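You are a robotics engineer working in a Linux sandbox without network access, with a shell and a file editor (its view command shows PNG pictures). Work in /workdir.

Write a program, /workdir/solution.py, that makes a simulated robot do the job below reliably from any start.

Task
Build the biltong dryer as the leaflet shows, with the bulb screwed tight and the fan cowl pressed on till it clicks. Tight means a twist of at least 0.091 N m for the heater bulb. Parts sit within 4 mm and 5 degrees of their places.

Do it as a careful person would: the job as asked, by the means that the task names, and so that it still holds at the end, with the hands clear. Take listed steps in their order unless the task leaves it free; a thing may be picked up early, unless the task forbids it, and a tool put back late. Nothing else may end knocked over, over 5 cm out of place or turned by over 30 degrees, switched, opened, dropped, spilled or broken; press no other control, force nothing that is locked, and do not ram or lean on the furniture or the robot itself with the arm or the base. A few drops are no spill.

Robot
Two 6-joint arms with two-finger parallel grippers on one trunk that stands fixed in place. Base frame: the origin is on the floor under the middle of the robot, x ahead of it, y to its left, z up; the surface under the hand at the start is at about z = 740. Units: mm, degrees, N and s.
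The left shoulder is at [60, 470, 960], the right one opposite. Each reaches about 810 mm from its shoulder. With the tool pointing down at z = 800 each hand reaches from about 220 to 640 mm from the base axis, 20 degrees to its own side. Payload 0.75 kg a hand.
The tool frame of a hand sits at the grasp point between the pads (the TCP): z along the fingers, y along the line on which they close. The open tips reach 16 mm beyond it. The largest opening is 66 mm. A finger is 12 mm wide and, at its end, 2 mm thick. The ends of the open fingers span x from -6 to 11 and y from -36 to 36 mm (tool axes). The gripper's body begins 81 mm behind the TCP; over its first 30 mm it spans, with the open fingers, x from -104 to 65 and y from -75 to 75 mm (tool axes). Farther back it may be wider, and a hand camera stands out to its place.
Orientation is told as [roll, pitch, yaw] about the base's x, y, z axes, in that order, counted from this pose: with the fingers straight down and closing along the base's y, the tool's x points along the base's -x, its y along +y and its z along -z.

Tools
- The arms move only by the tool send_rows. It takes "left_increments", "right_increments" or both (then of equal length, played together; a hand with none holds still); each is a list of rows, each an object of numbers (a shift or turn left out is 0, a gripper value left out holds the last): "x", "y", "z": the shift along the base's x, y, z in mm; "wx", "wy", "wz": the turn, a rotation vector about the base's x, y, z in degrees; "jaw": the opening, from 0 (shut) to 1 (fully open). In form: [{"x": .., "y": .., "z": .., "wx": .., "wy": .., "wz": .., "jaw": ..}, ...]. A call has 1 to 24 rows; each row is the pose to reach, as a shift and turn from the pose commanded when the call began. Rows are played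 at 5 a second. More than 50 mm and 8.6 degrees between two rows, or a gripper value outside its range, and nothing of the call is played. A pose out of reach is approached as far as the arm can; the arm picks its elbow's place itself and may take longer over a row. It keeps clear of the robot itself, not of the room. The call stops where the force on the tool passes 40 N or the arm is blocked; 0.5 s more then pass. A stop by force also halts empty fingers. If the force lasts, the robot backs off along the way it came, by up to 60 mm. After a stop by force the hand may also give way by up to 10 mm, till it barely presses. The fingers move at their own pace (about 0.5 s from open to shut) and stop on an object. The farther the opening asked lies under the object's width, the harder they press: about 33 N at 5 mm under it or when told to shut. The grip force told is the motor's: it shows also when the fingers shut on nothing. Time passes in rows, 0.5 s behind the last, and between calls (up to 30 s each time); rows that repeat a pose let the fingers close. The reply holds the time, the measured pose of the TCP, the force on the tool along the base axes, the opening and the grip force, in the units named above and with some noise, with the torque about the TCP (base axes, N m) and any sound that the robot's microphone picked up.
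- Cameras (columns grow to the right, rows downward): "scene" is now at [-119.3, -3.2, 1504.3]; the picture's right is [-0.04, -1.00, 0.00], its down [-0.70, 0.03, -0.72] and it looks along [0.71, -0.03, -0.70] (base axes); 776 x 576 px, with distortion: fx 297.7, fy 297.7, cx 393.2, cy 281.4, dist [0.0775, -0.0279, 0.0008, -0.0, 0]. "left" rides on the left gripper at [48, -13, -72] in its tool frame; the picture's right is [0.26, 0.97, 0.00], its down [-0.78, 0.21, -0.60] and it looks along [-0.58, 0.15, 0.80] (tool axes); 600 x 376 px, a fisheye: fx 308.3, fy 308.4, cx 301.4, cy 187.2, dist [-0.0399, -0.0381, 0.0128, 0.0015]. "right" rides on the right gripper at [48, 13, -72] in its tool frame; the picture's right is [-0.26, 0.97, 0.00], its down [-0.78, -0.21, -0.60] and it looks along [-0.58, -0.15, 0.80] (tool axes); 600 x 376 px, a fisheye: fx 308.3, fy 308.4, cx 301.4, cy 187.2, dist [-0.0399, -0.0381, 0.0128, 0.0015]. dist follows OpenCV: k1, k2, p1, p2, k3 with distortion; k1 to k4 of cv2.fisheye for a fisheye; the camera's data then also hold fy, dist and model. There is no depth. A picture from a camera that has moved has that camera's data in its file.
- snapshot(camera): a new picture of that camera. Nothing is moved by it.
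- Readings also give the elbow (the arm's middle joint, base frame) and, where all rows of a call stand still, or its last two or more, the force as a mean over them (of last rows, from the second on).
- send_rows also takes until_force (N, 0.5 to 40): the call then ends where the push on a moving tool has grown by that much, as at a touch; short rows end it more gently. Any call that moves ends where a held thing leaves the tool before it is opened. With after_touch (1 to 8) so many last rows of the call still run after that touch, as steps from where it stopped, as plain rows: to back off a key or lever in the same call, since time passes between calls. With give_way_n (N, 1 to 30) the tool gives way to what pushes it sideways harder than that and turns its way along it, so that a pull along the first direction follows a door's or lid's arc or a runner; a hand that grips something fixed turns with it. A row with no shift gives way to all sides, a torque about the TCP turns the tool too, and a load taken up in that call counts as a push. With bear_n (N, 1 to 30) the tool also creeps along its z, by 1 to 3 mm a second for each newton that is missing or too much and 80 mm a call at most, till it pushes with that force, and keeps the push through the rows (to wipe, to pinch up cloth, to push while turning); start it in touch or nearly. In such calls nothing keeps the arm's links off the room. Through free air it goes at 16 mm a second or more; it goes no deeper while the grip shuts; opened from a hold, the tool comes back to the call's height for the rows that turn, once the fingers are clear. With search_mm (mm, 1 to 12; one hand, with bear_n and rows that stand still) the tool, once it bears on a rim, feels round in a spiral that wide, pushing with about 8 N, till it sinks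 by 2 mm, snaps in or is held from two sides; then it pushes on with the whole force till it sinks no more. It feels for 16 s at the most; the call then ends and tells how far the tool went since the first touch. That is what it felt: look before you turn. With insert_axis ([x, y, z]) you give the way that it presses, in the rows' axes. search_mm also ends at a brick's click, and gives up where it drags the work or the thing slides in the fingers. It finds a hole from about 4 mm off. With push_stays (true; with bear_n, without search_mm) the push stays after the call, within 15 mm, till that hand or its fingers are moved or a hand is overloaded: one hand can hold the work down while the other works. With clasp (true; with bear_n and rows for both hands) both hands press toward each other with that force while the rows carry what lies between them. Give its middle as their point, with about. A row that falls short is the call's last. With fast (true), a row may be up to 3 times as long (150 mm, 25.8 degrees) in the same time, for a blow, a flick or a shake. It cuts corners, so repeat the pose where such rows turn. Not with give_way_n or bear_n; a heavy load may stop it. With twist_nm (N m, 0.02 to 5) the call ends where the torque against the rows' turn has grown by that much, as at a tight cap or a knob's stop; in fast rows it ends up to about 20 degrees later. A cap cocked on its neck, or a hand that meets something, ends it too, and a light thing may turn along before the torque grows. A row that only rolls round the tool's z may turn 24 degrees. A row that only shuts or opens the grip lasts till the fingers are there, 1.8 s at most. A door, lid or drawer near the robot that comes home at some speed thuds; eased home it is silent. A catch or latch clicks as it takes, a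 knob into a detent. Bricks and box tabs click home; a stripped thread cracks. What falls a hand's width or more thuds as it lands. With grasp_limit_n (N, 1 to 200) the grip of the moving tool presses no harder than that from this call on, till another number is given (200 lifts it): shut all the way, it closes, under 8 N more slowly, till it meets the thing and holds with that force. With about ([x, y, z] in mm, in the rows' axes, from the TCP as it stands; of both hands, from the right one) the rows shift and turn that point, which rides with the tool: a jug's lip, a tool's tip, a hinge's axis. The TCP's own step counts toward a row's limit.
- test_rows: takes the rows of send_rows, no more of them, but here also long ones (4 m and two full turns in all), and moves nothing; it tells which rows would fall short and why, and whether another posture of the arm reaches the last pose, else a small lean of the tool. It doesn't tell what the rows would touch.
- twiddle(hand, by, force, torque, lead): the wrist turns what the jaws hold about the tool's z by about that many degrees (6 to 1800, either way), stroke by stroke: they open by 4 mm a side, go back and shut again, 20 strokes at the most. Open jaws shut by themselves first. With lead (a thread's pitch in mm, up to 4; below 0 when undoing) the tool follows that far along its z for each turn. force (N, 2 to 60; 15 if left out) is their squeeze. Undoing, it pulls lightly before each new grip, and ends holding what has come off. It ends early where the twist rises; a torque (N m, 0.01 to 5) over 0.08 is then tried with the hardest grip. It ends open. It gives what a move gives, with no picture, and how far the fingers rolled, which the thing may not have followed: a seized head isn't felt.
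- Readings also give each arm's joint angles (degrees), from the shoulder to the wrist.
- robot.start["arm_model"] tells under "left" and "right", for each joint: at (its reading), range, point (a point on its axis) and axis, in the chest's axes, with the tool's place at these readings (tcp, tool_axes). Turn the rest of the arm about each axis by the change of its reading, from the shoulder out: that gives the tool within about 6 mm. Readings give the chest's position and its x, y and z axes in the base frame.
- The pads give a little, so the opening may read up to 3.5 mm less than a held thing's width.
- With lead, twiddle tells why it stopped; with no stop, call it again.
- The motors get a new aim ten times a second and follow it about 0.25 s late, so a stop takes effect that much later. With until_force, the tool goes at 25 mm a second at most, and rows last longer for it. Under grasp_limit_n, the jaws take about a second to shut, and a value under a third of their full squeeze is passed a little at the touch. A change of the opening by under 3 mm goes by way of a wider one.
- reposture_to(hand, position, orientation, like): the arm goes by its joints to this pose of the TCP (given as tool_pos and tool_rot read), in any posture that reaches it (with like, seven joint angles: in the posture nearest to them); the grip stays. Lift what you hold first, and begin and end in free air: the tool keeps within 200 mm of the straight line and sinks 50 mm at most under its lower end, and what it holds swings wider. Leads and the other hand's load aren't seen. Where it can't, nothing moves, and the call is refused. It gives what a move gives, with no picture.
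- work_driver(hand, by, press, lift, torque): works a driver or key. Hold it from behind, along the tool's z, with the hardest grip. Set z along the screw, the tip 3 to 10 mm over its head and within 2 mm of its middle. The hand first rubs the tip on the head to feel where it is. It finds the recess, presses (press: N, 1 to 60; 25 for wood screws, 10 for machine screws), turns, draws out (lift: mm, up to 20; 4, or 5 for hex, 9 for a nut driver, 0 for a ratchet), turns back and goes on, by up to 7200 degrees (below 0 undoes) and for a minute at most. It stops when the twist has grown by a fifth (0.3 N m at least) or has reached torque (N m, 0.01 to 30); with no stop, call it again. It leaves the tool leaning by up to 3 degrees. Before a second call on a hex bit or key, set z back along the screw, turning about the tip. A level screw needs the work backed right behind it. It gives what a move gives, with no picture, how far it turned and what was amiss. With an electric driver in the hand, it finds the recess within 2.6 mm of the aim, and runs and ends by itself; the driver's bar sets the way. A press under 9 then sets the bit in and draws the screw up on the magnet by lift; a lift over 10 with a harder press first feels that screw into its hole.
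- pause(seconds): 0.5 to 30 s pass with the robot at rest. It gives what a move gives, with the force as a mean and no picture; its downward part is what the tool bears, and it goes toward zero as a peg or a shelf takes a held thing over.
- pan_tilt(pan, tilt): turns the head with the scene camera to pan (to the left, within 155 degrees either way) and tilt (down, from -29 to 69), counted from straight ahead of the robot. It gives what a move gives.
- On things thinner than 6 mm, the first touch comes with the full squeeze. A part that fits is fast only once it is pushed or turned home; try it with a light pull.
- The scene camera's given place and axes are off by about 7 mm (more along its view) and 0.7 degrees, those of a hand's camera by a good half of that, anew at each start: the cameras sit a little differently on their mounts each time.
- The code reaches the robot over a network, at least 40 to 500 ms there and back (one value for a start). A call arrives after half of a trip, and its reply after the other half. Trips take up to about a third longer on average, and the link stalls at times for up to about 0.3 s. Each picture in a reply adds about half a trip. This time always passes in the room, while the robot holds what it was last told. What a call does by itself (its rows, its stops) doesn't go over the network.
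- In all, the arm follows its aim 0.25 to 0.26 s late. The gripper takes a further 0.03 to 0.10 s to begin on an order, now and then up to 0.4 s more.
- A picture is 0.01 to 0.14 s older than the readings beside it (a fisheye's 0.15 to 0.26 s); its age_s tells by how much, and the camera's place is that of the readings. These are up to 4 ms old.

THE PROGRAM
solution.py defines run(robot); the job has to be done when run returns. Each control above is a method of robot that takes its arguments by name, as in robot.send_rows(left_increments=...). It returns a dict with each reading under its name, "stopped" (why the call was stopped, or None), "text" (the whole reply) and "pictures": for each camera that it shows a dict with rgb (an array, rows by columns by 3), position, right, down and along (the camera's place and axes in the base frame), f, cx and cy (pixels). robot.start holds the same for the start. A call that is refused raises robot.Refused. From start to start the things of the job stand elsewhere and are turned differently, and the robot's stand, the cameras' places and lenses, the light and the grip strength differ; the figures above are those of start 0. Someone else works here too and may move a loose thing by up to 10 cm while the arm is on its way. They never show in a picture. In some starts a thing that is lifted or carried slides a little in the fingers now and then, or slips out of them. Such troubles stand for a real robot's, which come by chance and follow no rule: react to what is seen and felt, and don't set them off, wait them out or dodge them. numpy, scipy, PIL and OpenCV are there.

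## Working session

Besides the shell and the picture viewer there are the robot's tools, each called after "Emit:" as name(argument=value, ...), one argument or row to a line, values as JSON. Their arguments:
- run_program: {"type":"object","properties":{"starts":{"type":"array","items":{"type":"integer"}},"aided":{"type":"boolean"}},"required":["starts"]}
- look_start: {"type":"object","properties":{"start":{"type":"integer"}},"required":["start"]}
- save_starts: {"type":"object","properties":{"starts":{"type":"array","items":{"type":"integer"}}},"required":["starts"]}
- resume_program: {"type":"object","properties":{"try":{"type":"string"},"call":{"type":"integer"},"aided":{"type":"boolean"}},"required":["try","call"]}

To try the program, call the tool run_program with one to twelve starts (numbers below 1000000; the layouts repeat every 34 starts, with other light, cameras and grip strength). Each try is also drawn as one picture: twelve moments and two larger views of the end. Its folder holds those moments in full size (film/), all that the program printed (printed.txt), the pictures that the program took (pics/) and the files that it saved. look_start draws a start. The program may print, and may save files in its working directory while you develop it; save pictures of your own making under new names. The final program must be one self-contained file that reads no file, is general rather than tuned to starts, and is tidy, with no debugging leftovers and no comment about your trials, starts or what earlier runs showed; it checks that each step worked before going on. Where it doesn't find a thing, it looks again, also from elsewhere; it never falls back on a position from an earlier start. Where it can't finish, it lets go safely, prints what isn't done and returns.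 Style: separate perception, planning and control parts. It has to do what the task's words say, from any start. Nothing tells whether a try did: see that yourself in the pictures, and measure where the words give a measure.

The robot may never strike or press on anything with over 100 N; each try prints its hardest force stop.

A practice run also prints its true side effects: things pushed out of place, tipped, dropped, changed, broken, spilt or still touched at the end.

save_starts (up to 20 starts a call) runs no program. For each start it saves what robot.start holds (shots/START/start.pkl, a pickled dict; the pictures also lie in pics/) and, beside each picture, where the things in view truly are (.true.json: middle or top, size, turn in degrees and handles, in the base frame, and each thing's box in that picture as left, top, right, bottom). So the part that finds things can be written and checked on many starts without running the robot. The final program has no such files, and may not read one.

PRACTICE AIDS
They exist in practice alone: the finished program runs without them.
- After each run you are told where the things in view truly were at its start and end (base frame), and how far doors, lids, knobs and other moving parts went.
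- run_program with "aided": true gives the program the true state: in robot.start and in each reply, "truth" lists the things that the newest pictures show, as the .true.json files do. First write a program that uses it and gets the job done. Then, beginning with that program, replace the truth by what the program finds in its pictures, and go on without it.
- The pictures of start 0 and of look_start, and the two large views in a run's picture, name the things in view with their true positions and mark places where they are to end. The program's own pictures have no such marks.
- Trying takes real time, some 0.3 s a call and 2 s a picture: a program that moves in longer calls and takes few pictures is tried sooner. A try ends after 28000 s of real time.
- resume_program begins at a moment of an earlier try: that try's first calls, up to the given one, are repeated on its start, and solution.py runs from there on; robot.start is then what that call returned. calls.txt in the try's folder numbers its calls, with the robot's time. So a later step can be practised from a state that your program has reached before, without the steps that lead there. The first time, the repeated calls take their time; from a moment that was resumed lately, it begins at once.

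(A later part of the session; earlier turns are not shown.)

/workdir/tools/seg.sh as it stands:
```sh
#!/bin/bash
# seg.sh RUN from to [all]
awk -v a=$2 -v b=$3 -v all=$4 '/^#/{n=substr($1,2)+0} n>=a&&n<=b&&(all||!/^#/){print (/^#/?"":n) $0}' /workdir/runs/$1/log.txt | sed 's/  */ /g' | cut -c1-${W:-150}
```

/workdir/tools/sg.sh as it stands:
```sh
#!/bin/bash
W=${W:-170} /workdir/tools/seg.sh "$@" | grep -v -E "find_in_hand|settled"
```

Emit:
run_program(
  starts=[170,172,181,183,184,185,186,188,190,192,193,198],
)

```text
start 170: the program ran to its end; ended at 1859 s after 891 calls; force stops 0; side effects: none; picture: runs/048_start170/film.png
truly, at the start (base frame, mm): dryer base middle [495.0, 11.0, 765.0], turned -88.0 degrees; corner post middle [585.0, -200.0, 845.0], turned -90.0 degrees; corner post middle [585.0, -260.0, 845.0], turned -90.0 degrees; corner post middle [585.0, -320.0, 845.0], turned -90.0 degrees; corner post middle [585.0, -380.0, 845.0], turned -90.0 degrees; notched pane middle [649.0, 240.0, 837.0], turned -80.0 degrees; mesh panel middle [570.0, 227.0, 837.0], turned -80.0 degrees; notched pane middle [689.0, 247.0, 837.0], turned -80.0 degrees; mesh panel middle [610.0, 233.0, 837.0], turned -80.0 degrees; hanging rod middle [648.0, -123.0, 745.0], turned 85.0 degrees; hanging rod middle [524.0, -183.0, 745.0], turned 92.0 degrees; hanging rod middle [368.0, -274.0, 745.0], turned 105.0 degrees; bulb shield middle [416.0, -459.0, 773.0], turned -170.0 degrees; drip dish middle [335.0, -81.0, 749.0], turned -174.0 degrees; drip dish middle [331.0, -333.0, 749.0], turned -14.0 degrees; dryer lid middle [387.0, 274.0, 754.0], turned -95.0 degrees
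truly, at the end (base frame, mm): dryer base middle [386.0, 61.0, 765.0], turned 0.0 degrees; corner post middle [476.0, 6.0, 843.0], turned -90.0 degrees; corner post middle [296.0, 116.0, 843.0], turned -90.0 degrees; corner post middle [296.0, 6.0, 843.0], turned 0.0 degrees; corner post middle [475.0, 116.0, 843.0], turned -90.0 degrees; notched pane middle [385.0, 6.0, 855.0], turned 0.0 degrees; mesh panel middle [296.0, 62.0, 855.0], turned -90.0 degrees; notched pane middle [386.0, 116.0, 855.0], turned 0.0 degrees; mesh panel middle [476.0, 62.0, 855.0], turned -90.0 degrees; bulb shield middle [386.0, 62.0, 805.0], turned -141.0 degrees; drip dish middle [332.0, 62.0, 777.0], turned -180.0 degrees; drip dish middle [439.0, 62.0, 777.0], turned 0.0 degrees; dryer lid middle [386.0, 61.0, 943.0], turned 0.0 degrees; dryer fan middle [385.0, 60.0, 958.0], turned 180.0 degrees; fan cowl middle [386.0, 61.0, 962.0], turned 90.0 degrees; rod rest middle [452.0, -232.0, 753.0], turned -87.0 degrees
The dryer is built.

start 172: the program ran to its end; ended at 2238 s after 957 calls; force stops 0; side effects: none; picture: runs/048_start172/film.png
truly, at the start (base frame, mm): dryer base middle [654.0, 190.0, 765.0], turned 101.0 degrees; corner post middle [535.0, -50.0, 845.0], turned -90.0 degrees; corner post middle [535.0, -110.0, 845.0], turned -90.0 degrees; corner post middle [535.0, -170.0, 845.0], turned -90.0 degrees; corner post middle [535.0, -230.0, 845.0], turned -90.0 degrees; notched pane middle [595.0, 452.0, 837.0], turned -94.0 degrees; mesh panel middle [515.0, 457.0, 837.0], turned -94.0 degrees; notched pane middle [635.0, 449.0, 837.0], turned -94.0 degrees; mesh panel middle [555.0, 454.0, 837.0], turned -94.0 degrees; hanging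 rod middle [243.0, 59.0, 745.0], turned 112.0 degrees; hanging rod middle [455.0, -326.0, 745.0], turned 179.0 degrees; hanging rod middle [272.0, 185.0, 745.0], turned 46.0 degrees; bulb shield middle [636.0, -185.0, 773.0], turned -109.0 degrees; drip dish middle [273.0, 119.0, 749.0], turned 141.0 degrees; drip dish middle [362.0, -316.0, 749.0], turned -158.0 degrees; dryer lid middle [344.0, 470.0, 754.0], turned -89.0 degrees
truly, at the end (base frame, mm): dryer base middle [336.0, 150.0, 765.0], turned 104.0 degrees; corner post middle [411.0, 76.0, 843.0], turned -76.0 degrees; corner post middle [261.0, 224.0, 843.0], turned -76.0 degrees; corner post middle [305.0, 49.0, 843.0], turned -76.0 degrees; mesh panel middle [314.0, 237.0, 855.0], turned -166.0 degrees; notched pane middle [283.0, 138.0, 855.0], turned -76.0 degrees; mesh panel middle [358.0, 63.0, 855.0], turned -166.0 degrees; bulb shield middle [337.0, 152.0, 805.0], turned -95.0 degrees; drip dish middle [323.0, 204.0, 777.0], turned 104.0 degrees; drip dish middle [349.0, 97.0, 777.0], turned -76.0 degrees; dryer lid middle [336.0, 151.0, 944.0], turned -76.0 degrees; dryer fan middle [336.0, 150.0, 959.0], turned -75.0 degrees; fan cowl middle [336.0, 151.0, 962.0], turned -77.0 degrees; panel stand middle [588.0, 452.0, 762.0], turned -94.0 degrees
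Trouble: the base doesn't follow the hand
Trouble: the base slipped out of the fingers
Trouble: the rod isn't where it was
The dryer is built.

start 181: the program ran to its end; ended at 2118 s after 959 calls; force stops 0; side effects: none; picture: runs/048_start181/film.png
truly, at the start (base frame, mm): dryer base middle [439.0, 161.0, 765.0], turned -91.0 degrees; corner post middle [529.0, -38.0, 845.0], turned -91.0 degrees; corner post middle [528.0, -98.0, 845.0], turned -91.0 degrees; corner post middle [527.0, -158.0, 845.0], turned -91.0 degrees; corner post middle [526.0, -218.0, 845.0], turned -91.0 degrees; notched pane middle [640.0, 386.0, 837.0], turned -77.0 degrees; mesh panel middle [562.0, 368.0, 837.0], turned -77.0 degrees; notched pane middle [679.0, 395.0, 837.0], turned -77.0 degrees; mesh panel middle [601.0, 377.0, 837.0], turned -77.0 degrees; hanging rod middle [591.0, 58.0, 745.0], turned -138.0 degrees; hanging rod middle [335.0, -158.0, 745.0], turned 88.0 degrees; hanging rod middle [643.0, -195.0, 745.0], turned 84.0 degrees; bulb shield middle [303.0, -309.0, 773.0], turned -87.0 degrees; drip dish middle [277.0, 47.0, 749.0], turned -95.0 degrees; drip dish middle [254.0, -183.0, 749.0], turned 15.0 degrees; dryer lid middle [335.0, 438.0, 754.0], turned -85.0 degrees
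truly, at the end (base frame, mm): dryer base middle [350.0, 128.0, 765.0], turned -1.0 degrees; corner post middle [441.0, 181.0, 843.0], turned -91.0 degrees; corner post middle [259.0, 75.0, 843.0], turned -91.0 degrees; corner post middle [438.0, 71.0, 843.0], turned -91.0 degrees; corner post middle [261.0, 185.0, 843.0], turned -91.0 degrees; notched pane middle [352.0, 183.0, 855.0], turned -1.0 degrees; mesh panel middle [260.0, 130.0, 855.0], turned -91.0 degrees; notched pane middle [348.0, 73.0, 855.0], turned -1.0 degrees; mesh panel middle [439.0, 126.0, 855.0], turned -91.0 degrees; bulb shield middle [349.0, 130.0, 805.0], turned -86.0 degrees; drip dish middle [404.0, 127.0, 777.0], turned -1.0 degrees; drip dish middle [295.0, 128.0, 777.0], turned 178.0 degrees; dryer lid middle [349.0, 128.0, 943.0], turned 179.0 degrees; dryer fan middle [349.0, 127.0, 958.0], turned 178.0 degrees; fan cowl middle [349.0, 128.0, 962.0], turned 179.0 degrees
Trouble: the rod isn't where it was
The dryer is built.

start 183: the program ran to its end; ended at 1875 s after 831 calls; force stops 0; side effects: none; picture: runs/048_start183/film.png
truly, at the start (base frame, mm): dryer base middle [578.0, 194.0, 765.0], turned 158.0 degrees; corner post middle [521.0, -70.0, 845.0], turned -88.0 degrees; corner post middle [523.0, -130.0, 845.0], turned -88.0 degrees; corner post middle [524.0, -190.0, 845.0], turned -88.0 degrees; corner post middle [526.0, -250.0, 845.0], turned -88.0 degrees; notched pane middle [546.0, 452.0, 837.0], turned -76.0 degrees; mesh panel middle [468.0, 432.0, 837.0], turned -76.0 degrees; notched pane middle [585.0, 462.0, 837.0], turned -76.0 degrees; mesh panel middle [507.0, 442.0, 837.0], turned -76.0 degrees; hanging rod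 middle [350.0, 105.0, 745.0], turned 104.0 degrees; hanging rod middle [609.0, -10.0, 745.0], turned 100.0 degrees; hanging rod middle [280.0, -82.0, 745.0], turned 158.0 degrees; bulb shield middle [409.0, -237.0, 773.0], turned 121.0 degrees; drip dish middle [275.0, 104.0, 749.0], turned 98.0 degrees; drip dish middle [273.0, -141.0, 749.0], turned -2.0 degrees; dryer lid middle [324.0, 435.0, 754.0], turned -83.0 degrees
truly, at the end (base frame, mm): dryer base middle [414.0, 137.0, 765.0], turned 87.0 degrees; corner post middle [355.0, 50.0, 843.0], turned -93.0 degrees; corner post middle [465.0, 45.0, 843.0], turned -93.0 degrees; corner post middle [363.0, 229.0, 843.0], turned -93.0 degrees; notched pane middle [360.0, 140.0, 855.0], turned -93.0 degrees; mesh panel middle [411.0, 47.0, 855.0], turned 177.0 degrees; mesh panel middle [418.0, 227.0, 855.0], turned 177.0 degrees; bulb shield middle [415.0, 138.0, 805.0], turned -170.0 degrees; drip dish middle [417.0, 191.0, 777.0], turned 88.0 degrees; drip dish middle [411.0, 84.0, 777.0], turned -93.0 degrees; dryer lid middle [413.0, 136.0, 943.0], turned -93.0 degrees; dryer fan middle [412.0, 136.0, 958.0], turned 178.0 degrees; fan cowl middle [413.0, 136.0, 962.0], turned -93.0 degrees; panel stand middle [527.0, 447.0, 762.0], turned -76.0 degrees
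The dryer is built.

start 184: the program ran to its end; ended at 1973 s after 848 calls; force stops 0; side effects: none; picture: runs/048_start184/film.png
truly, at the start (base frame, mm): dryer base middle [429.0, -22.0, 765.0], turned -96.0 degrees; corner post middle [535.0, -200.0, 845.0], turned -90.0 degrees; corner post middle [535.0, -260.0, 845.0], turned -90.0 degrees; corner post middle [535.0, -320.0, 845.0], turned -90.0 degrees; corner post middle [535.0, -380.0, 845.0], turned -90.0 degrees; notched pane middle [640.0, 277.0, 837.0], turned -67.0 degrees; mesh panel middle [566.0, 246.0, 837.0], turned -67.0 degrees; notched pane middle [677.0, 292.0, 837.0], turned -67.0 degrees; mesh panel middle [603.0, 261.0, 837.0], turned -67.0 degrees; hanging rod middle [609.0, -92.0, 745.0], turned 172.0 degrees; hanging rod middle [295.0, -290.0, 745.0], turned 129.0 degrees; hanging rod middle [247.0, -460.0, 745.0], turned 84.0 degrees; bulb shield middle [626.0, -210.0, 773.0], turned 96.0 degrees; drip dish middle [259.0, -125.0, 749.0], turned 13.0 degrees; drip dish middle [436.0, -454.0, 749.0], turned 174.0 degrees; dryer lid middle [340.0, 330.0, 754.0], turned -68.0 degrees
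truly, at the end (base frame, mm): dryer base middle [341.0, 71.0, 765.0], turned -91.0 degrees; corner post middle [286.0, -18.0, 843.0], turned -91.0 degrees; corner post middle [396.0, -20.0, 843.0], turned -91.0 degrees; corner post middle [287.0, 162.0, 843.0], turned -91.0 degrees; notched pane middle [287.0, 73.0, 855.0], turned -91.0 degrees; mesh panel middle [343.0, 161.0, 855.0], turned -1.0 degrees; mesh panel middle [341.0, -19.0, 855.0], turned -1.0 degrees; bulb shield middle [341.0, 71.0, 805.0], turned 96.0 degrees; drip dish middle [342.0, 126.0, 777.0], turned 90.0 degrees; drip dish middle [340.0, 17.0, 777.0], turned -91.0 degrees; dryer lid middle [342.0, 72.0, 944.0], turned -91.0 degrees; dryer fan middle [341.0, 72.0, 959.0], turned 89.0 degrees; fan cowl middle [342.0, 72.0, 962.0], turned -91.0 degrees; rod rest middle [410.0, -247.0, 753.0], turned -95.0 degrees; post stand middle [535.0, -290.0, 757.0], turned -90.0 degrees
Trouble: the base isn't where it was left
Trouble: the cowl isn't where it was
The dryer is built.

start 185: the program ran to its end; ended at 2369 s after 905 calls; force stops 0; side effects: none; picture: runs/048_start185/film.png
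truly, at the start (base frame, mm): dryer base middle [430.0, 125.0, 765.0], turned -85.0 degrees; corner post middle [593.0, -119.0, 845.0], turned -103.0 degrees; corner post middle [580.0, -178.0, 845.0], turned -103.0 degrees; corner post middle [567.0, -236.0, 845.0], turned -103.0 degrees; corner post middle [553.0, -295.0, 845.0], turned -103.0 degrees; notched pane middle [584.0, 356.0, 837.0], turned -126.0 degrees; mesh panel middle [519.0, 403.0, 837.0], turned -126.0 degrees; notched pane middle [617.0, 333.0, 837.0], turned -126.0 degrees; mesh panel middle [552.0, 380.0, 837.0], turned -126.0 degrees; hanging rod middle [378.0, -400.0, 745.0], turned 166.0 degrees; hanging rod middle [255.0, -40.0, 763.0], turned -148.0 degrees; hanging rod middle [578.0, 2.0, 745.0], turned -126.0 degrees; bulb shield middle [411.0, -297.0, 773.0], turned -94.0 degrees; drip dish middle [242.0, -63.0, 749.0], turned -2.0 degrees; drip dish middle [337.0, -442.0, 749.0], turned -66.0 degrees; dryer lid middle [366.0, 384.0, 754.0], turned -90.0 degrees
truly, at the end (base frame, mm): dryer base middle [318.0, 128.0, 765.0], turned -92.0 degrees; corner post middle [369.0, 36.0, 843.0], turned -92.0 degrees; corner post middle [267.0, 221.0, 843.0], turned -93.0 degrees; corner post middle [259.0, 41.0, 843.0], turned -93.0 degrees; notched pane middle [263.0, 130.0, 855.0], turned -92.0 degrees; mesh panel middle [322.0, 218.0, 855.0], turned 178.0 degrees; mesh panel middle [314.0, 38.0, 855.0], turned 177.0 degrees; bulb shield middle [318.0, 129.0, 805.0], turned -85.0 degrees; drip dish middle [321.0, 181.0, 777.0], turned 88.0 degrees; drip dish middle [317.0, 74.0, 777.0], turned -93.0 degrees; dryer lid middle [318.0, 129.0, 944.0], turned -93.0 degrees; dryer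 fan middle [318.0, 130.0, 959.0], turned 177.0 degrees; fan cowl middle [318.0, 129.0, 962.0], turned -3.0 degrees; panel stand middle [575.0, 363.0, 762.0], turned -126.0 degrees
The dryer is built.

start 186: the program ran to its end; ended at 1900 s after 876 calls; force stops 0; side effects: none; picture: runs/048_start186/film.png
truly, at the start (base frame, mm): dryer base middle [429.0, 213.0, 765.0], turned -97.0 degrees; corner post middle [535.0, 0.0, 845.0], turned -90.0 degrees; corner post middle [535.0, -60.0, 845.0], turned -90.0 degrees; corner post middle [535.0, -120.0, 845.0], turned -90.0 degrees; corner post middle [535.0, -180.0, 845.0], turned -90.0 degrees; notched pane middle [607.0, 498.0, 837.0], turned -81.0 degrees; mesh panel middle [528.0, 485.0, 837.0], turned -81.0 degrees; notched pane middle [646.0, 504.0, 837.0], turned -81.0 degrees; mesh panel middle [567.0, 491.0, 837.0], turned -81.0 degrees; hanging rod middle [593.0, 233.0, 745.0], turned -38.0 degrees; hanging rod middle [609.0, -216.0, 745.0], turned -84.0 degrees; hanging rod middle [601.0, -50.0, 745.0], turned -94.0 degrees; bulb shield middle [463.0, -346.0, 773.0], turned 99.0 degrees; drip dish middle [254.0, 88.0, 749.0], turned -15.0 degrees; drip dish middle [293.0, -57.0, 749.0], turned 163.0 degrees; dryer lid middle [344.0, 525.0, 754.0], turned -89.0 degrees
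truly, at the end (base frame, mm): dryer base middle [385.0, 192.0, 765.0], turned -96.0 degrees; corner post middle [339.0, 288.0, 843.0], turned -96.0 degrees; corner post middle [320.0, 109.0, 843.0], turned -96.0 degrees; corner post middle [430.0, 96.0, 843.0], turned -96.0 degrees; notched pane middle [330.0, 199.0, 855.0], turned -96.0 degrees; mesh panel middle [376.0, 103.0, 855.0], turned 174.0 degrees; mesh panel middle [395.0, 281.0, 855.0], turned 173.0 degrees; bulb shield middle [385.0, 193.0, 805.0], turned 93.0 degrees; drip dish middle [378.0, 138.0, 777.0], turned 84.0 degrees; drip dish middle [392.0, 246.0, 777.0], turned 84.0 degrees; dryer lid middle [385.0, 192.0, 944.0], turned -96.0 degrees; dryer fan middle [385.0, 193.0, 959.0], turned 173.0 degrees; fan cowl middle [385.0, 192.0, 962.0], turned -7.0 degrees
The dryer is built.

start 188: the program ran to its end; ended at 2137 s after 971 calls; force stops 1, the hardest at 40 N; side effects: none; picture: runs/048_start188/film.png
truly, at the start (base frame, mm): dryer base middle [676.0, 203.0, 765.0], turned 166.0 degrees; corner post middle [585.0, -50.0, 845.0], turned -90.0 degrees; corner post middle [585.0, -110.0, 845.0], turned -90.0 degrees; corner post middle [585.0, -170.0, 845.0], turned -90.0 degrees; corner post middle [585.0, -230.0, 845.0], turned -90.0 degrees; notched pane middle [625.0, 476.0, 837.0], turned -82.0 degrees; mesh panel middle [546.0, 466.0, 837.0], turned -82.0 degrees; notched pane middle [665.0, 481.0, 837.0], turned -82.0 degrees; mesh panel middle [586.0, 471.0, 837.0], turned -82.0 degrees; hanging rod middle [366.0, -11.0, 756.0], turned 81.0 degrees; hanging rod middle [298.0, -284.0, 745.0], turned -101.0 degrees; hanging rod middle [588.0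, 31.0, 745.0], turned 166.0 degrees; bulb shield middle [483.0, -259.0, 773.0], turned 72.0 degrees; drip dish middle [354.0, 76.0, 749.0], turned 109.0 degrees; drip dish middle [347.0, -88.0, 749.0], turned -3.0 degrees; dryer lid middle [408.0, 439.0, 754.0], turned -90.0 degrees
truly, at the end (base frame, mm): dryer base middle [348.0, 110.0, 765.0], turned 98.0 degrees; corner post middle [415.0, 29.0, 843.0], turned -82.0 degrees; corner post middle [307.0, 13.0, 843.0], turned -82.0 degrees; corner post middle [281.0, 191.0, 843.0], turned -82.0 degrees; mesh panel middle [361.0, 21.0, 855.0], turned -172.0 degrees; notched pane middle [294.0, 102.0, 855.0], turned -82.0 degrees; mesh panel middle [336.0, 199.0, 855.0], turned -172.0 degrees; bulb shield middle [348.0, 111.0, 805.0], turned 82.0 degrees; drip dish middle [340.0, 163.0, 777.0], turned 99.0 degrees; drip dish middle [357.0, 58.0, 777.0], turned -82.0 degrees; dryer lid middle [349.0, 109.0, 944.0], turned -82.0 degrees; dryer fan middle [348.0, 110.0, 959.0], turned 8.0 degrees; fan cowl middle [349.0, 109.0, 962.0], turned 8.0 degrees
Trouble: the left arm was stopped on its way
Trouble: the base doesn't get to where it is slid
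Trouble: the base slipped out of the fingers
The dryer is built.

start 190: the program ran to its end; ended at 1844 s after 865 calls; force stops 0; side effects: none; picture: runs/048_start190/film.png
truly, at the start (base frame, mm): dryer base middle [366.0, 109.0, 765.0], turned -174.0 degrees; corner post middle [549.0, -117.0, 845.0], turned -89.0 degrees; corner post middle [551.0, -177.0, 845.0], turned -89.0 degrees; corner post middle [552.0, -237.0, 845.0], turned -89.0 degrees; corner post middle [553.0, -297.0, 845.0], turned -89.0 degrees; notched pane middle [532.0, 366.0, 837.0], turned -72.0 degrees; mesh panel middle [456.0, 342.0, 837.0], turned -72.0 degrees; notched pane middle [570.0, 379.0, 837.0], turned -72.0 degrees; mesh panel middle [494.0, 354.0, 837.0], turned -72.0 degrees; hanging rod middle [477.0, -228.0, 745.0], turned 78.0 degrees; hanging rod middle [260.0, -209.0, 763.0], turned -46.0 degrees; hanging rod middle [622.0, 39.0, 745.0], turned -179.0 degrees; bulb shield middle [364.0, -320.0, 773.0], turned -72.0 degrees; drip dish middle [261.0, -101.0, 749.0], turned 34.0 degrees; drip dish middle [263.0, -232.0, 749.0], turned 12.0 degrees; dryer lid middle [304.0, 376.0, 754.0], turned -90.0 degrees
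truly, at the end (base frame, mm): dryer base middle [366.0, 55.0, 765.0], turned 175.0 degrees; corner post middle [451.0, -7.0, 843.0], turned -95.0 degrees; corner post middle [281.0, 117.0, 843.0], turned -95.0 degrees; corner post middle [272.0, 8.0, 843.0], turned -5.0 degrees; corner post middle [460.0, 102.0, 843.0], turned -95.0 degrees; notched pane middle [362.0, 0.0, 855.0], turned 175.0 degrees; mesh panel middle [456.0, 47.0, 855.0], turned -95.0 degrees; notched pane middle [371.0, 109.0, 855.0], turned -5.0 degrees; mesh panel middle [277.0, 62.0, 855.0], turned -95.0 degrees; bulb shield middle [367.0, 55.0, 805.0], turned -74.0 degrees; drip dish middle [420.0, 49.0, 777.0], turned -4.0 degrees; drip dish middle [313.0, 58.0, 777.0], turned 175.0 degrees; dryer lid middle [367.0, 55.0, 944.0], turned 175.0 degrees; dryer fan middle [368.0, 56.0, 959.0], turned -5.0 degrees; fan cowl middle [367.0, 55.0, 962.0], turned -95.0 degrees; panel stand middle [519.0, 363.0, 762.0], turned -73.0 degrees
The dryer is built.

start 192: the program ran to its end; ended at 2069 s after 935 calls; force stops 0; side effects: none; picture: runs/048_start192/film.png
truly, at the start (base frame, mm): dryer base middle [440.0, 113.0, 765.0], turned -93.0 degrees; corner post middle [519.0, -76.0, 845.0], turned -86.0 degrees; corner post middle [523.0, -136.0, 845.0], turned -86.0 degrees; corner post middle [527.0, -196.0, 845.0], turned -86.0 degrees; corner post middle [530.0, -255.0, 845.0], turned -86.0 degrees; notched pane middle [531.0, 398.0, 837.0], turned -81.0 degrees; mesh panel middle [452.0, 385.0, 837.0], turned -81.0 degrees; notched pane middle [571.0, 404.0, 837.0], turned -81.0 degrees; mesh panel middle [492.0, 392.0, 837.0], turned -81.0 degrees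; hanging rod middle [307.0, -94.0, 752.0], turned -160.0 degrees; hanging rod middle [516.0, -381.0, 745.0], turned -44.0 degrees; hanging rod middle [565.0, 51.0, 745.0], turned -106.0 degrees; bulb shield middle [285.0, -314.0, 773.0], turned 120.0 degrees; drip dish middle [286.0, 10.0, 749.0], turned -180.0 degrees; drip dish middle [267.0, -166.0, 749.0], turned -1.0 degrees; dryer lid middle [301.0, 417.0, 754.0], turned -89.0 degrees
truly, at the end (base frame, mm): dryer base middle [408.0, 122.0, 765.0], turned -88.0 degrees; corner post middle [356.0, 31.0, 843.0], turned -88.0 degrees; corner post middle [467.0, 34.0, 843.0], turned -88.0 degrees; corner post middle [350.0, 210.0, 843.0], turned -88.0 degrees; notched pane middle [353.0, 121.0, 855.0], turned -88.0 degrees; mesh panel middle [406.0, 212.0, 855.0], turned -178.0 degrees; mesh panel middle [412.0, 33.0, 855.0], turned -178.0 degrees; bulb shield middle [409.0, 123.0, 805.0], turned 120.0 degrees; drip dish middle [407.0, 176.0, 777.0], turned 92.0 degrees; drip dish middle [411.0, 68.0, 777.0], turned -88.0 degrees; dryer lid middle [407.0, 121.0, 943.0], turned -88.0 degrees; dryer fan middle [407.0, 121.0, 958.0], turned 92.0 degrees; fan cowl middle [407.0, 121.0, 962.0], turned 92.0 degrees; panel stand middle [511.0, 395.0, 762.0], turned -81.0 degrees
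Trouble: the post slipped out of the fingers
Trouble: the lid slipped out of the fingers
Trouble: the lid slipped out of the fingers
The dryer is built.

start 193: the program ran to its end; ended at 2017 s after 849 calls; force stops 0; side effects: none; picture: runs/048_start193/film.png
truly, at the start (base frame, mm): dryer base middle [422.0, 93.0, 765.0], turned -92.0 degrees; corner post middle [573.0, -69.0, 845.0], turned -88.0 degrees; corner post middle [576.0, -129.0, 845.0], turned -88.0 degrees; corner post middle [578.0, -189.0, 845.0], turned -88.0 degrees; corner post middle [581.0, -249.0, 845.0], turned -88.0 degrees; notched pane middle [586.0, 416.0, 837.0], turned -59.0 degrees; mesh panel middle [518.0, 375.0, 837.0], turned -59.0 degrees; notched pane middle [620.0, 437.0, 837.0], turned -59.0 degrees; mesh panel middle [552.0, 395.0, 837.0], turned -59.0 degrees; hanging rod middle [274.0, 182.0, 745.0], turned -126.0 degrees; hanging rod middle [619.0, 105.0, 745.0], turned 2.0 degrees; hanging rod middle [534.0, 119.0, 745.0], turned -86.0 degrees; bulb shield middle [434.0, -334.0, 773.0], turned 44.0 degrees; drip dish middle [281.0, -122.0, 749.0], turned -3.0 degrees; drip dish middle [264.0, -399.0, 749.0], turned 30.0 degrees; dryer lid middle [355.0, 422.0, 754.0], turned -82.0 degrees
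truly, at the end (base frame, mm): dryer base middle [369.0, 86.0, 765.0], turned -98.0 degrees; corner post middle [411.0, -10.0, 843.0], turned -98.0 degrees; corner post middle [302.0, 4.0, 843.0], turned -98.0 degrees; corner post middle [326.0, 182.0, 843.0], turned -97.0 degrees; notched pane middle [314.0, 94.0, 855.0], turned -98.0 degrees; mesh panel middle [380.0, 175.0, 855.0], turned -8.0 degrees; mesh panel middle [356.0, -3.0, 855.0], turned -7.0 degrees; bulb shield middle [369.0, 87.0, 805.0], turned 65.0 degrees; drip dish middle [375.0, 140.0, 777.0], turned 81.0 degrees; drip dish middle [360.0, 33.0, 777.0], turned -98.0 degrees; dryer lid middle [367.0, 86.0, 944.0], turned -98.0 degrees; dryer fan middle [368.0, 85.0, 959.0], turned -8.0 degrees; fan cowl middle [367.0, 86.0, 962.0], turned -8.0 degrees; panel stand middle [569.0, 406.0, 762.0], turned -59.0 degrees; rod rest middle [413.0, -179.0, 753.0], turned -90.0 degrees
Trouble: the cowl isn't where it was
The dryer is built.

start 198: the program ran to its end; ended at 1517 s after 669 calls; force stops 0; side effects: none; picture: runs/048_start198/film.png
truly, at the start (base frame, mm): dryer base middle [431.0, 53.0, 765.0], turned -2.0 degrees; corner post middle [526.0, -217.0, 845.0], turned -90.0 degrees; corner post middle [526.0, -277.0, 845.0], turned -90.0 degrees; corner post middle [526.0, -337.0, 845.0], turned -90.0 degrees; corner post middle [526.0, -397.0, 845.0], turned -90.0 degrees; notched pane middle [620.0, 270.0, 837.0], turned -114.0 degrees; mesh panel middle [546.0, 302.0, 837.0], turned -114.0 degrees; notched pane middle [656.0, 254.0, 837.0], turned -114.0 degrees; mesh panel middle [583.0, 286.0, 837.0], turned -114.0 degrees; hanging rod middle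 [322.0, -215.0, 749.0], turned -117.0 degrees; hanging rod middle [595.0, -74.0, 745.0], turned 160.0 degrees; hanging rod middle [618.0, -258.0, 745.0], turned -116.0 degrees; bulb shield middle [386.0, -439.0, 773.0], turned -151.0 degrees; drip dish middle [293.0, -164.0, 749.0], turned -92.0 degrees; drip dish middle [283.0, -300.0, 749.0], turned 82.0 degrees; dryer lid middle [350.0, 305.0, 754.0], turned -86.0 degrees
truly, at the end (base frame, mm): dryer base middle [365.0, 68.0, 765.0], turned 1.0 degrees; corner post middle [276.0, 11.0, 843.0], turned 1.0 degrees; corner post middle [274.0, 121.0, 843.0], turned -89.0 degrees; corner post middle [456.0, 15.0, 843.0], turned -89.0 degrees; corner post middle [454.0, 125.0, 843.0], turned -89.0 degrees; notched pane middle [367.0, 13.0, 855.0], turned -179.0 degrees; mesh panel middle [455.0, 71.0, 855.0], turned -89.0 degrees; notched pane middle [693.0, 237.0, 837.0], turned -114.0 degrees; mesh panel middle [275.0, 66.0, 855.0], turned 91.0 degrees; hanging rod middle [323.0, -215.0, 745.0], turned -115.0 degrees; hanging rod middle [595.0, -74.0, 745.0], turned 160.0 degrees; hanging rod middle [618.0, -258.0, 745.0], turned -116.0 degrees; bulb shield middle [364.0, 67.0, 805.0], turned -140.0 degrees; drip dish middle [310.0, 66.0, 777.0], turned -179.0 degrees; drip dish middle [419.0, 69.0, 777.0], turned 1.0 degrees; dryer lid middle [350.0, 305.0, 754.0], turned -86.0 degrees
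Trouble: the notched pane isn't where it was
Trouble: no grip takes the notched pane to its place
Trouble: no grip takes the notched pane to its place
Trouble: no grip takes the notched pane to its place
Trouble: no grip takes the notched pane to its place
Trouble: no grip takes the notched pane to its place
Trouble: no grip takes the notched pane to its place
Stopped, as no grip takes the notched pane to its place. Not done: 1 x notched pane, 3 x rod, 1 x lid, 1 x fan, 1 x cowl, the cowl's click
```

```bash
cd /workdir; grep -n "TAKE\|TROUBLE\|REFOUND\|CHECKP" runs/048_start198/log.txt | tail -32 | cut -c1-170; echo; grep -n "TAKE\|TROUBLE\|REFOUND" runs/048_start188/log.txt | head -32 | cut -c1-150; echo; grep -n -B2 -A3 "TROUBLE" runs/048_start192/log.txt | cut -c1-150
```

```text
706:CHECKPOINT 403 post
707:TAKE post [ 527.  -340.5  844.9] yaw 89.5 lean 0.1 [] right tilt 52 roll 0
777:CHECKPOINT 432 post
778:TAKE mesh panel [588.6 283.4 836. ] yaw -113.9 lean 0.0 [] left tilt 10 roll -7
867:CHECKPOINT 469 mesh panel
868:TAKE mesh panel [552.1 299.6 836. ] yaw -113.9 lean 0.0 [] left tilt 38 roll -7
956:CHECKPOINT 505 mesh panel
957:TAKE notched pane [625.2 267.1 836.1] yaw -113.9 lean 0.0 [] left tilt 42 roll 21
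1031:CHECKPOINT 534 notched pane
1032:TAKE notched pane [661.7 250.9 836.1] yaw -113.9 lean 0.0 [] left tilt 22 roll 21
1037:TROUBLE the notched pane isn't where it was
1050:REFOUND panel rack [646.5 258.  764. ] yaw -114.5 lean 0.0 []
1058:REFOUND notched pane [699.2 233.3 835.7] yaw -114.6 lean 1.3 []
1068:REFOUND panel rack [646.9 257.8 764. ] yaw -114.4 lean 0.0 []
1077:REFOUND panel rack [645.9 257.  763.9] yaw -114.6 lean 0.0 []
1078:TROUBLE no grip takes the notched pane to its place
1090:REFOUND panel rack [645.7 256.7 763.9] yaw -114.6 lean 0.1 []
1099:REFOUND panel rack [645.7 257.7 763.8] yaw -114.6 lean 0.1 []
1100:TROUBLE no grip takes the notched pane to its place
1112:REFOUND panel rack [646.4 256.9 763.7] yaw -114.6 lean 0.2 []
1122:REFOUND panel rack [645.8 257.5 763.6] yaw -114.6 lean 0.2 []
1123:TROUBLE no grip takes the notched pane to its place
1135:REFOUND panel rack [646.2 257.7 763.6] yaw -114.7 lean 0.2 []
1143:REFOUND panel rack [647.4 256.9 763.6] yaw -114.6 lean 0.3 []
1144:TROUBLE no grip takes the notched pane to its place
1154:REFOUND panel rack [646.3 257.8 763.6] yaw -114.8 lean 0.3 []
1164:REFOUND panel rack [646.8 256.4 763.5] yaw -114.7 lean 0.3 []
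1165:TROUBLE no grip takes the notched pane to its place
1177:REFOUND panel rack [646.1 257.3 763.5] yaw -114.5 lean 0.3 []
1187:REFOUND panel rack [646.3 257.6 763.4] yaw -114.4 lean 0.4 []
1188:TROUBLE no grip takes the notched pane to its place
1189:TROUBLE no grip takes the notched pane to its place

44:TAKE cowl [451.2 215.7 754. ] yaw 58.2 lean 0.2 [] left tilt 0 roll 0
66:TAKE dish [351.2  81.5 749.7] yaw -70.8 lean 0.3 [] left tilt 14 roll 0
94:TAKE rod [365.   -5.8 755.5] yaw 81.9 lean 9.8 [] left tilt 14 roll 0
122:TAKE base [673.6 212.6 763.8] yaw -13.0 lean 0.0 [] left tilt 29 roll 0
132:TROUBLE the left arm was stopped on its way
142:TAKE base [685.  208.9 764.7] yaw -31.7 lean 0.3 [] left tilt 37 roll 0
163:TAKE base [622.6 210.3 764. ] yaw -16.8 lean 0.1 [] left tilt 29 roll 0
181:TAKE base [602.3 210.  764. ] yaw -16.8 lean 0.0 [] left tilt 29 roll 0
199:TAKE base [594.  210.7 764. ] yaw -18.1 lean 0.1 [] left tilt 22 roll 0
217:TAKE base [592.1 210.3 764. ] yaw -19.9 lean 0.0 [] left tilt 14 roll 0
235:TROUBLE the base doesn't get to where it is slid
240:TAKE base [583.3 213.7 764. ] yaw -19.9 lean 0.1 [] left tilt 14 roll 0
254:TROUBLE the base slipped out of the fingers
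269:REFOUND base [455.2 182.1 763.8] yaw -12.8 lean 0.0 []
270:TAKE base [455.2 182.1 763.8] yaw -12.8 lean 0.0 [] left tilt 7 roll 0
293:TAKE base [389.2 128.6 764. ] yaw -63.9 lean 0.0 [] left tilt 0 roll 0
311:TAKE base [366.6 116.1 763.9] yaw -77.1 lean 0.0 [] left tilt 0 roll 0
329:TAKE bulb [ 591.4 -296.1  765.8] yaw 0.6 lean 0.4 [] right tilt 45 roll 0
514:TAKE dish [530.  680.5 747.9] yaw 0.1 lean 0.4 [] left tilt 0 roll 0
581:TAKE dish [346.4 -82.2 749.4] yaw -1.9 lean 0.5 [] right tilt 22 roll 0
647:TAKE shield [ 484.3 -252.9  772.3] yaw -0.5 lean 0.4 [] right tilt 45 roll 0
701:TAKE post [ 586.5 -222.5  844.9] yaw 90.7 lean 0.1 [] right tilt 67 roll 0
779:TAKE post [ 585.  -102.5  845. ] yaw 90.7 lean 0.1 [] right tilt 59 roll 0
860:TAKE post [ 585.7 -162.5  844.9] yaw 90.7 lean 0.1 [] right tilt 37 roll 0
931:TAKE post [584.3 -42.5 845. ] yaw 90.7 lean 0.1 [] right tilt 52 roll 0
962:TAKE post [330.2 -80.3 834.1] yaw 15.2 lean 0.4 [] left tilt 29 roll 0
1036:TAKE mesh panel [579.5 479.3 836.1] yaw -82.0 lean 0.0 [] left tilt 7 roll 0
1115:TAKE mesh panel [539.9 473.7 836.1] yaw -82.0 lean 0.0 [] left tilt 37 roll 0
1203:TAKE notched pane [619.1 484.9 836.1] yaw -82.0 lean 0.0 [] left tilt 16 roll -7
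1290:TAKE notched pane [658.7 490.5 836.1] yaw -82.0 lean 0.0 [] left tilt 20 roll -14
1372:TAKE rod [291.3 622.3 746.4] yaw 89.8 lean 0.1 [] left tilt 14 roll 0
1443:TAKE rod [ 298.9 -280.   745.3] yaw 79.3 lean 0.2 [] right tilt 37 roll 0

626-#372 send r 2 cpu0.0 t836.5 [513.8, -131.9, 917.1] F [2.9, 0.1, 0.5] gap 19.4   
627-#373 send r 16 cpu0.0 t840.3 [514.6, -132.5, 966.3] F [0.3, -0.3, -2.3] gap 0.0  stopped in row 16 (right hand): the held thing left the tool; CM 
628:TROUBLE the post slipped out of the fingers
629-#374 repo l 0 cpu0.0 t841.1 [296.4, 437.9, 1075.8] F [1.4, -0.4, -0.7] gap 65.5   
630-#375 send r 2 cpu0.0 t842.1 [514.9, -132.3, 966.8] F [4.4, 3.6, 1.1] gap 0.0   
631-#376 send r 2 cpu0.0 t843.3 [514.0, -132.1, 965.5] F [-0.1, -1.4, 0.5] gap 7.8   
--
1133-  post_top post:0.78(28)/0.65(16) (0.1 0.1 0 0.3 0.1 -0.3)
1134-  post_top post:0.72(28)/0.68(15) (0.1 0.1 0 0.3 0 -0.1)
1135:TROUBLE a post isn't seen in its socket
1136-#588 send l 20 cpu1.0 t1340.7 [465.2, 134.7, 1107.8] F [-2.0, -0.5, -3.6] gap 3.3   
1137-#589 snapshot cpu0.0 {'camera': 'right'}
1138-#590 snapshot cpu0.0 {'camera': 'left'}
--
1192-  post_top post:0.82(30)/0.67(17) (0 0.1 0 0 0.1 -0.4)
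1193-  post_top post:0.79(30)/0.67(17) (0 0 0 0 0.1 -0.4)
1194:TROUBLE a post isn't seen in its socket
1195-#603 send l 19 cpu1.2 t1372.1 [463.4, 135.6, 1106.8] F [2.2, 1.0, -2.4] gap 3.3   
1196-#604 snapshot cpu0.0 {'camera': 'right'}
1197-#605 snapshot cpu0.0 {'camera': 'left'}
--
1294-  SPAN [179.3   2.7]
1295-#623 send l 19 cpu1.2 t1412.3 [463.0, 136.2, 1108.3] F [1.2, -1.0, -0.4] gap 3.3   
1296:TROUBLE the notched pane doesn't go in
1297-#624 send r 16 cpu0.1 t1416.2 [382.6, -301.6, 1030.0] F [9.9, 9.1, 1.3] gap 65.9   
1298-#625 send r 15 cpu0.0 t1419.8 [300.3, -441.6, 1075.8] F [3.2, 1.4, 2.2] gap 65.9   
1299-#626 send l 7 cpu0.0 t1421.8 [462.0, 136.7, 1106.0] F [-11.8, 6.0, -10.1] gap 3.3   
--
1576-#773 send l 14 cpu0.0 t1736.0 [303.0, 421.3, 806.4] F [-0.2, -1.0, -4.3] gap 49.5   
1577-#774 send l 15 cpu0.1 t1738.4 [360.8, 405.2, 918.5] F [2.1, 0.3, 6.8] gap 0.4  stopped in row 9 (left hand): the held thing left the tool; CM 
1578:TROUBLE the lid slipped out of the fingers
1579-#775 repo r 0 cpu0.0 t1739.2 [301.0, -442.6, 1075.2] F [2.3, 0.9, 0.5] gap 66.1   
1580-#776 repo l 0 cpu0.0 t1740.1 [360.2, 405.1, 916.6] F [-2.6, -0.7, -6.9] gap 0.4   
1581-#777 send l 13 cpu0.0 t1743.3 [326.6, 415.1, 1006.1] F [1.0, 1.6, -9.5] gap 0.4   
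--
1604-#795 send l 14 cpu0.0 t1787.8 [325.3, 412.0, 808.0] F [2.1, -0.6, -4.7] gap 49.2   
1605-#796 send l 18 cpu0.3 t1790.2 [303.8, 386.0, 878.7] F [-10.0, 0.0, 2.2] gap 0.0  stopped in row 8 (left hand): the held thing left the tool; CM 
1606:TROUBLE the lid slipped out of the fingers
1607-#797 repo r 0 cpu0.0 t1791.0 [300.9, -442.6, 1075.8] F [0.8, 1.1, -0.4] gap 66.1   
1608-#798 repo l 0 cpu0.0 t1791.8 [304.5, 386.1, 878.6] F [1.0, 2.1, -3.8] gap 0.0   
1609-#799 send l 19 cpu0.0 t1796.4 [297.1, 438.6, 1074.8] F [1.0, -0.5, -1.1] gap 0.0   
```

```bash
cd /workdir; ls runs/048_start170/film | head -20; python -c "
from PIL import Image
print(Image.open('runs/048_start170/film.png').size)
import glob
for f in sorted(glob.glob('runs/048_start170/film/*'))[-3:]: print(f,Image.open(f).size)"; for d in runs/048_*; do echo -n "$(basename $d) "; grep -A0 -E "LETGO|CHECK rod" $d/log.txt | grep -B3 "CHECK rod" | grep LETGO | sed -E 's/.*\[ (.*) \]/\1/' | tr '\n' ' '; grep BULBZ $d/log.txt | tail -1 | sed -E 's/.*(BULBZ [0-9.]+).*/\1/'; done
```

```text
00_0s.png
01_44s.png
02_86s.png
03_175s.png
04_291s.png
05_456s.png
06_629s.png
07_863s.png
08_1066s.png
09_1319s.png
10_1547s.png
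11_1859s.png
(1280, 1000)
runs/048_start170/film/09_1319s.png (640, 400)
runs/048_start170/film/10_1547s.png (640, 400)
runs/048_start170/film/11_1859s.png (640, 400)
048_start170 0.0 0.2 -1.3 0.5 -0.1 BULBZ 31.8
048_start172 0.0 -0.4 0.2 -1.0 BULBZ 30.9
048_start181 0.0 0.7 0.3 0.0 BULBZ 31.6
048_start183 0.0 0.9 -0.4 -0.6 BULBZ 31.7
048_start184 0.0 -0.9 -0.0 0.1 BULBZ 31.0
048_start185 0.0 -0.2 -0.3 1.5 1.2 BULBZ 31.3
048_start186 0.0 -0.0 -2.6 -0.3 -0.1 BULBZ 31.2
048_start188 1.5 -0.0 -0.1 0.0 BULBZ 31.5
048_start190 0.0 0.8 -0.4 0.7 BULBZ 31.4
048_start192 0.0 -0.2 -0.3 0.4 BULBZ 31.1
048_start193 0.0 -0.6 0.2 0.1 BULBZ 31.7
048_start198 BULBZ 31.7
```

```bash
cd /workdir; W=150 tools/sg.sh 048_start198 505 513 all; echo; sed -n 1100,1330p runs/048_start192/log.txt | grep -v "^#\|settled\|find_in_hand" | cut -c1-150 | head -75; sed -n 122,134p runs/048_start188/log.txt | cut -c1-200
```

```text
#505 snapshot cpu0.0 {'camera': 'left'}
505 relate mesh :0.49(81)/0.82(34) base:0.93(72)/0.81(50) post:0.72(64)/0.46(83) post:0.00(0)/0.69(71) post:0.84(81)/0.00(0) post:0.81(27)/0.62(146) m
505 find_seated mesh :0.45(74)/0.84(34) (0 -0.1 0.4 0 0 0.1)
505 LETGO [ 0.0 ]
505CHECK mesh panel [-0.7 -0.2 0.6 -0.1 0.5 0.2]
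505CHECKPOINT 505 mesh panel
505TAKE notched pane [625.2 267.1 836.1] yaw -113.9 lean 0.0 [] left tilt 42 roll 21
#506 send r 14 cpu1.1 t1124.5 [423.6, -336.9, 1066.3] F [16.8, 4.0, 3.7] gap 66.1 
#507 send r 14 cpu0.0 t1128.0 [301.9, -440.6, 1074.1] F [2.4, 0.0, -1.4] gap 66.1 
#508 send l 23 cpu0.1 t1133.3 [525.9, 263.8, 1007.9] F [-13.2, 7.2, -3.6] gap 66.0 
#509 send l 23 cpu0.0 t1138.6 [585.4, 243.2, 948.2] F [5.9, -5.2, 0.8] gap 66.0 
#510 snapshot cpu0.0 {'camera': 'left'}
510 refine notch:0.65(62) (1.1 -0.5 -0.1 0.2 -0.1 0.3)
#511 send l 2 cpu0.0 t1140.1 [585.5, 243.2, 948.5] F [3.0, -2.9, -1.2] gap 32.8 
#512 send l 14 cpu0.0 t1143.5 [615.6, 266.7, 903.5] F [-1.3, 1.2, -1.2] gap 32.8 
#513 send l 2 cpu0.0 t1144.8 [615.3, 267.2, 903.5] F [-1.6, -0.4, -0.9] gap 9.4 

  relate notch:0.47(77)/0.13(101) base:0.50(4)/0.80(31) post:0.00(0)/0.45(7) post:0.00(0)/0.88(72) post:0.00(0)/0.76(17) post:0.78(23)/0.91(105) mesh 
  SIGHT [  9.9  11.7 176.4  -0.2   0.4   5.4]
  post_top post:0.00(0)/0.40(6) (0 0 0 0 0.2 0)
  post_top post:0.00(0)/0.40(6) (0 0 0 0 0.2 0)
  post_top post:0.00(0)/0.67(20) (0.1 0 0 -0.1 -0.1 0.2)
  post_top post:0.00(0)/0.75(16) (0.1 0 0 0.1 -0.1 0.3)
  SPAN [180.6   0.5]
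  CARRIED [ -1.3  -0.2 112.   -0.3   0.4   0.2] dq [ 0.   0.3  0.  -0.3 -0.   0.3]
  relate notch:0.57(70)/0.17(62) base:0.73(11)/0.83(31) post:0.00(0)/0.14(3) post:0.00(0)/0.91(71) post:0.69(22)/0.67(17) post:0.76(30)/0.90(106) mesh
  SIGHT [  0.3   0.8 114.5   0.1   0.1   0. ]
  post_top post:0.00(0)/0.17(2) (0 0 0 0 0 0)
  post_top post:0.00(0)/0.17(2) (0 0 0 0 0 0)
  post_top post:0.78(28)/0.65(16) (0.1 0.1 0 0.3 0.1 -0.3)
  post_top post:0.72(28)/0.68(15) (0.1 0.1 0 0.3 0 -0.1)
TROUBLE a post isn't seen in its socket
  relate notch:0.60(80)/0.23(105) base:0.67(8)/0.80(31) post:0.00(0)/0.44(5) post:0.00(0)/0.89(72) post:0.77(18)/0.57(17) post:0.72(21)/0.90(108) mesh
  SIGHT [  0.1   2.5 183.8   0.1   0.1   0. ]
  relate notch:0.46(78)/0.11(98) base:0.62(9)/0.81(32) post:0.00(0)/0.44(5) post:0.00(0)/0.88(72) post:0.49(39)/0.57(17) post:0.77(22)/0.93(107) mesh 
  SIGHT [-12.9  12.9 178.2   0.1  -0.   -5.9]
  post_top post:0.00(0)/0.45(7) (0 0 0 -0.5 -0.2 0)
  post_top post:0.00(0)/0.50(8) (0 0 0 -0.6 -0.3 0)
  post_top post:0.50(38)/0.50(18) (0.1 0 0 -0.3 0.1 0)
  post_top post:0.51(39)/0.50(18) (0.1 0 0 -0.3 0.1 0)
  SPAN [178.9   0.8]
  CARRIED [  0.3   0.2 117.    0.2  -0.   -0.1] dq [ 0.1 -0.2 -0.1 -0.1  0.1  0.1]
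  relate notch:0.56(73)/0.13(64) base:0.71(10)/0.79(30) post:0.00(0)/0.17(2) post:0.00(0)/0.95(75) post:0.80(31)/0.68(18) post:0.80(26)/0.89(108) mesh
  SIGHT [  0.9   0.6 117.7   0.2  -0.2  -0.3]
  post_top post:0.00(0)/0.17(2) (0 0 0 0 0 0)
  post_top post:0.00(0)/0.17(2) (0 0 0 0 0 0)
  post_top post:0.82(30)/0.67(17) (0 0.1 0 0 0.1 -0.4)
  post_top post:0.79(30)/0.67(17) (0 0 0 0 0.1 -0.4)
TROUBLE a post isn't seen in its socket
  relate notch:0.60(76)/0.32(101) base:0.67(8)/0.78(32) post:0.00(0)/0.25(4) post:0.00(0)/0.91(75) post:0.68(34)/0.70(16) post:0.76(21)/0.90(109) mesh
  relate notch:0.54(77)/0.30(101) base:0.69(9)/0.83(31) post:0.00(0)/0.33(5) post:0.00(0)/0.93(76) post:0.69(32)/0.71(17) post:0.72(21)/0.90(110) mesh
  SIGHT [ -0.8   0.  189.4  -0.2  -0.3  -0.3]
  relate notch:0.47(82)/0.19(99) base:0.56(5)/0.82(30) post:0.00(0)/0.22(5) post:0.00(0)/0.93(77) post:0.00(0)/0.75(16) post:0.73(22)/0.91(109) mesh :
  relate notch:0.48(77)/0.18(101) base:0.56(5)/0.82(30) post:0.00(0)/0.22(5) post:0.00(0)/0.92(73) post:0.00(0)/0.76(17) post:0.68(24)/0.91(106) mesh 
  SIGHT [ 10.   12.8 170.4   0.2   0.7   5.9]
  post_top post:0.00(0)/0.20(6) (0 0 0 -0.2 0.2 0)
  post_top post:0.00(0)/0.33(8) (0 0 0 0.8 -1.6 0)
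  post_top post:0.00(0)/0.75(16) (0 0 0 -0.5 0.1 0)
  post_top post:0.00(0)/0.75(16) (0 0 0 -0.5 0.1 0)
  SPAN [174.6  -4.2]
  CARRIED [ -1.2   0.1 112.9  -0.3   0.4   0.2] dq [-0.   0.3 -0.3 -0.3  0.2  0.5]
  relate notch:0.53(70)/0.15(62) base:0.73(11)/0.79(30) post:0.00(0)/0.25(4) post:0.00(0)/0.91(74) post:0.86(25)/0.68(18) post:0.74(27)/0.90(114) mesh
  SIGHT [  1.    1.1 114.    0.3   0.2  -0.3]
  post_top post:0.00(0)/0.40(6) (0 0 0 -0.8 0.5 -0.1)
  post_top post:0.00(0)/0.38(4) (0 0 0 -1 0.7 0)
  post_top post:0.82(24)/0.71(17) (0 0 0 0 0.1 -0.5)
  post_top post:0.79(25)/0.71(17) (0 0 0 0 0.1 -0.5)
  SPAN [181.2   2.6]
  CARRIED [ -0.9  -0.8 114.   -0.3   0.2   0.1] dq [ 0.   0.1 -0.1 -0.2  0.2  0.3]
  relate notch:0.49(78)/0.20(61) base:0.73(11)/0.79(30) post:0.00(0)/0.33(2) post:0.00(0)/0.92(74) post:0.60(26)/0.59(18) post:0.74(27)/0.88(113) mesh
  SIGHT [ -0.8  -0.3 114.5  -0.2   0.1  -0.1]
  post_top post:0.00(0)/0.36(7) (0 0 0 -0.7 -0.1 0)
  post_top post:0.00(0)/0.54(9) (0 0 0 -1.3 0.6 0)
  post_top post:0.73(33)/0.59(18) (0.1 0 0 0 0 -0.3)
  post_top post:0.73(33)/0.59(18) (0.1 0 0 0 0 -0.3)
  SPAN [181.8   4.4]
  CARRIED [ -0.5  -0.9 111.8  -0.2   0.3  -0.1] dq [ 0.1  0.2  0.2 -0.1 -0.1 -0.1]
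  relate notch:0.52(80)/0.16(60) base:0.73(11)/0.78(32) post:0.00(0)/0.33(2) post:0.00(0)/0.92(74) post:0.78(32)/0.65(16) post:0.74(27)/0.91(112) mesh
  SIGHT [ -0.8  -0.3 113.4  -0.1   0.3  -0.3]
  post_top post:0.00(0)/0.50(6) (0 0 0 -0.9 0.3 0)
  post_top post:0.00(0)/0.55(7) (0 0 0 -0.8 -0.1 0)
  post_top post:0.76(38)/0.68(18) (0.1 0.1 0 0.1 0.1 -0.4)
  post_top post:0.76(38)/0.68(18) (0.1 0.1 0 0.1 0.1 -0.4)
  SPAN [179.3   2.7]
TROUBLE the notched pane doesn't go in
  relate notch:0.60(78)/0.38(87) base:0.64(7)/0.86(33) post:0.00(0)/0.85(61) post:0.00(0)/0.65(33) post:0.71(31)/0.56(60) post:0.71(20)/0.66(130) mesh
  SIGHT [ -1.9  -0.3 184.2   0.3   0.1  -0.1]
  relate notch:0.43(79)/0.47(71) base:0.56(5)/0.86(32) post:0.00(0)/0.81(66) post:0.00(0)/0.49(31) post:0.00(0)/0.54(59) post:0.76(21)/0.67(128) mesh 
  SIGHT [ 11.2  12.3 176.9  -0.3   0.1   5.8]
  post_top post:0.00(0)/0.79(76) (0 0 0 0 -0.2 0.4)
  post_top post:0.00(0)/0.81(75) (0 0 0 -0.3 -0.5 0.4)
  post_top post:0.00(0)/0.49(78) (-0.1 0 0 0.1 -0.1 1.1)
TAKE base [673.6 212.6 763.8] yaw -13.0 lean 0.0 [] left tilt 29 roll 0
#94 send l 18 cpu0.2 t252.9 [607.4, 373.7, 1047.8] F [-0.3, 0.6, -9.3] gap 65.8   
#95 send l 17 cpu0.0 t256.9 [654.0, 210.7, 832.0] F [2.6, -1.5, -2.0] gap 65.8   
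#96 snapshot cpu0.0 {'camera': 'left'}
  refine base:0.91(191) (-0.3 -0.2 0.9 -0.1 0.1 -0.2)
#97 send l 2 cpu0.0 t258.1 [654.0, 210.5, 832.1] F [0.8, -1.2, -2.4] gap 58.6   
#98 send l 13 cpu0.0 t261.3 [674.4, 206.4, 797.6] F [1.2, -1.5, 0.0] gap 58.6   
  settled [ 0.1  0.2 -1.2  0.   0.1 -0.3]
#99 send l 2 cpu0.0 t262.5 [674.4, 206.4, 797.7] F [-6.1, 2.1, -0.3] gap 45.2   
#100 send l 20 cpu0.0 t266.6 [688.0, 204.7, 799.3] F [-28.9, 10.8, 0.0] gap 43.6  stopped in row 17 (left hand): the force on the tool passed its limit at 40 N ; CM 
TROUBLE the left arm was stopped on its way
#101 repo r 0 cpu0.0 t267.4 [301.4, -444.7, 1078.3] F [0.6, -0.3, 0.1] gap 66.0   
#102 send l 2 cpu0.0 t268.4 [688.2, 204.7, 799.1] F [-30.2, 12.3, 2.7] gap 43.6   
```

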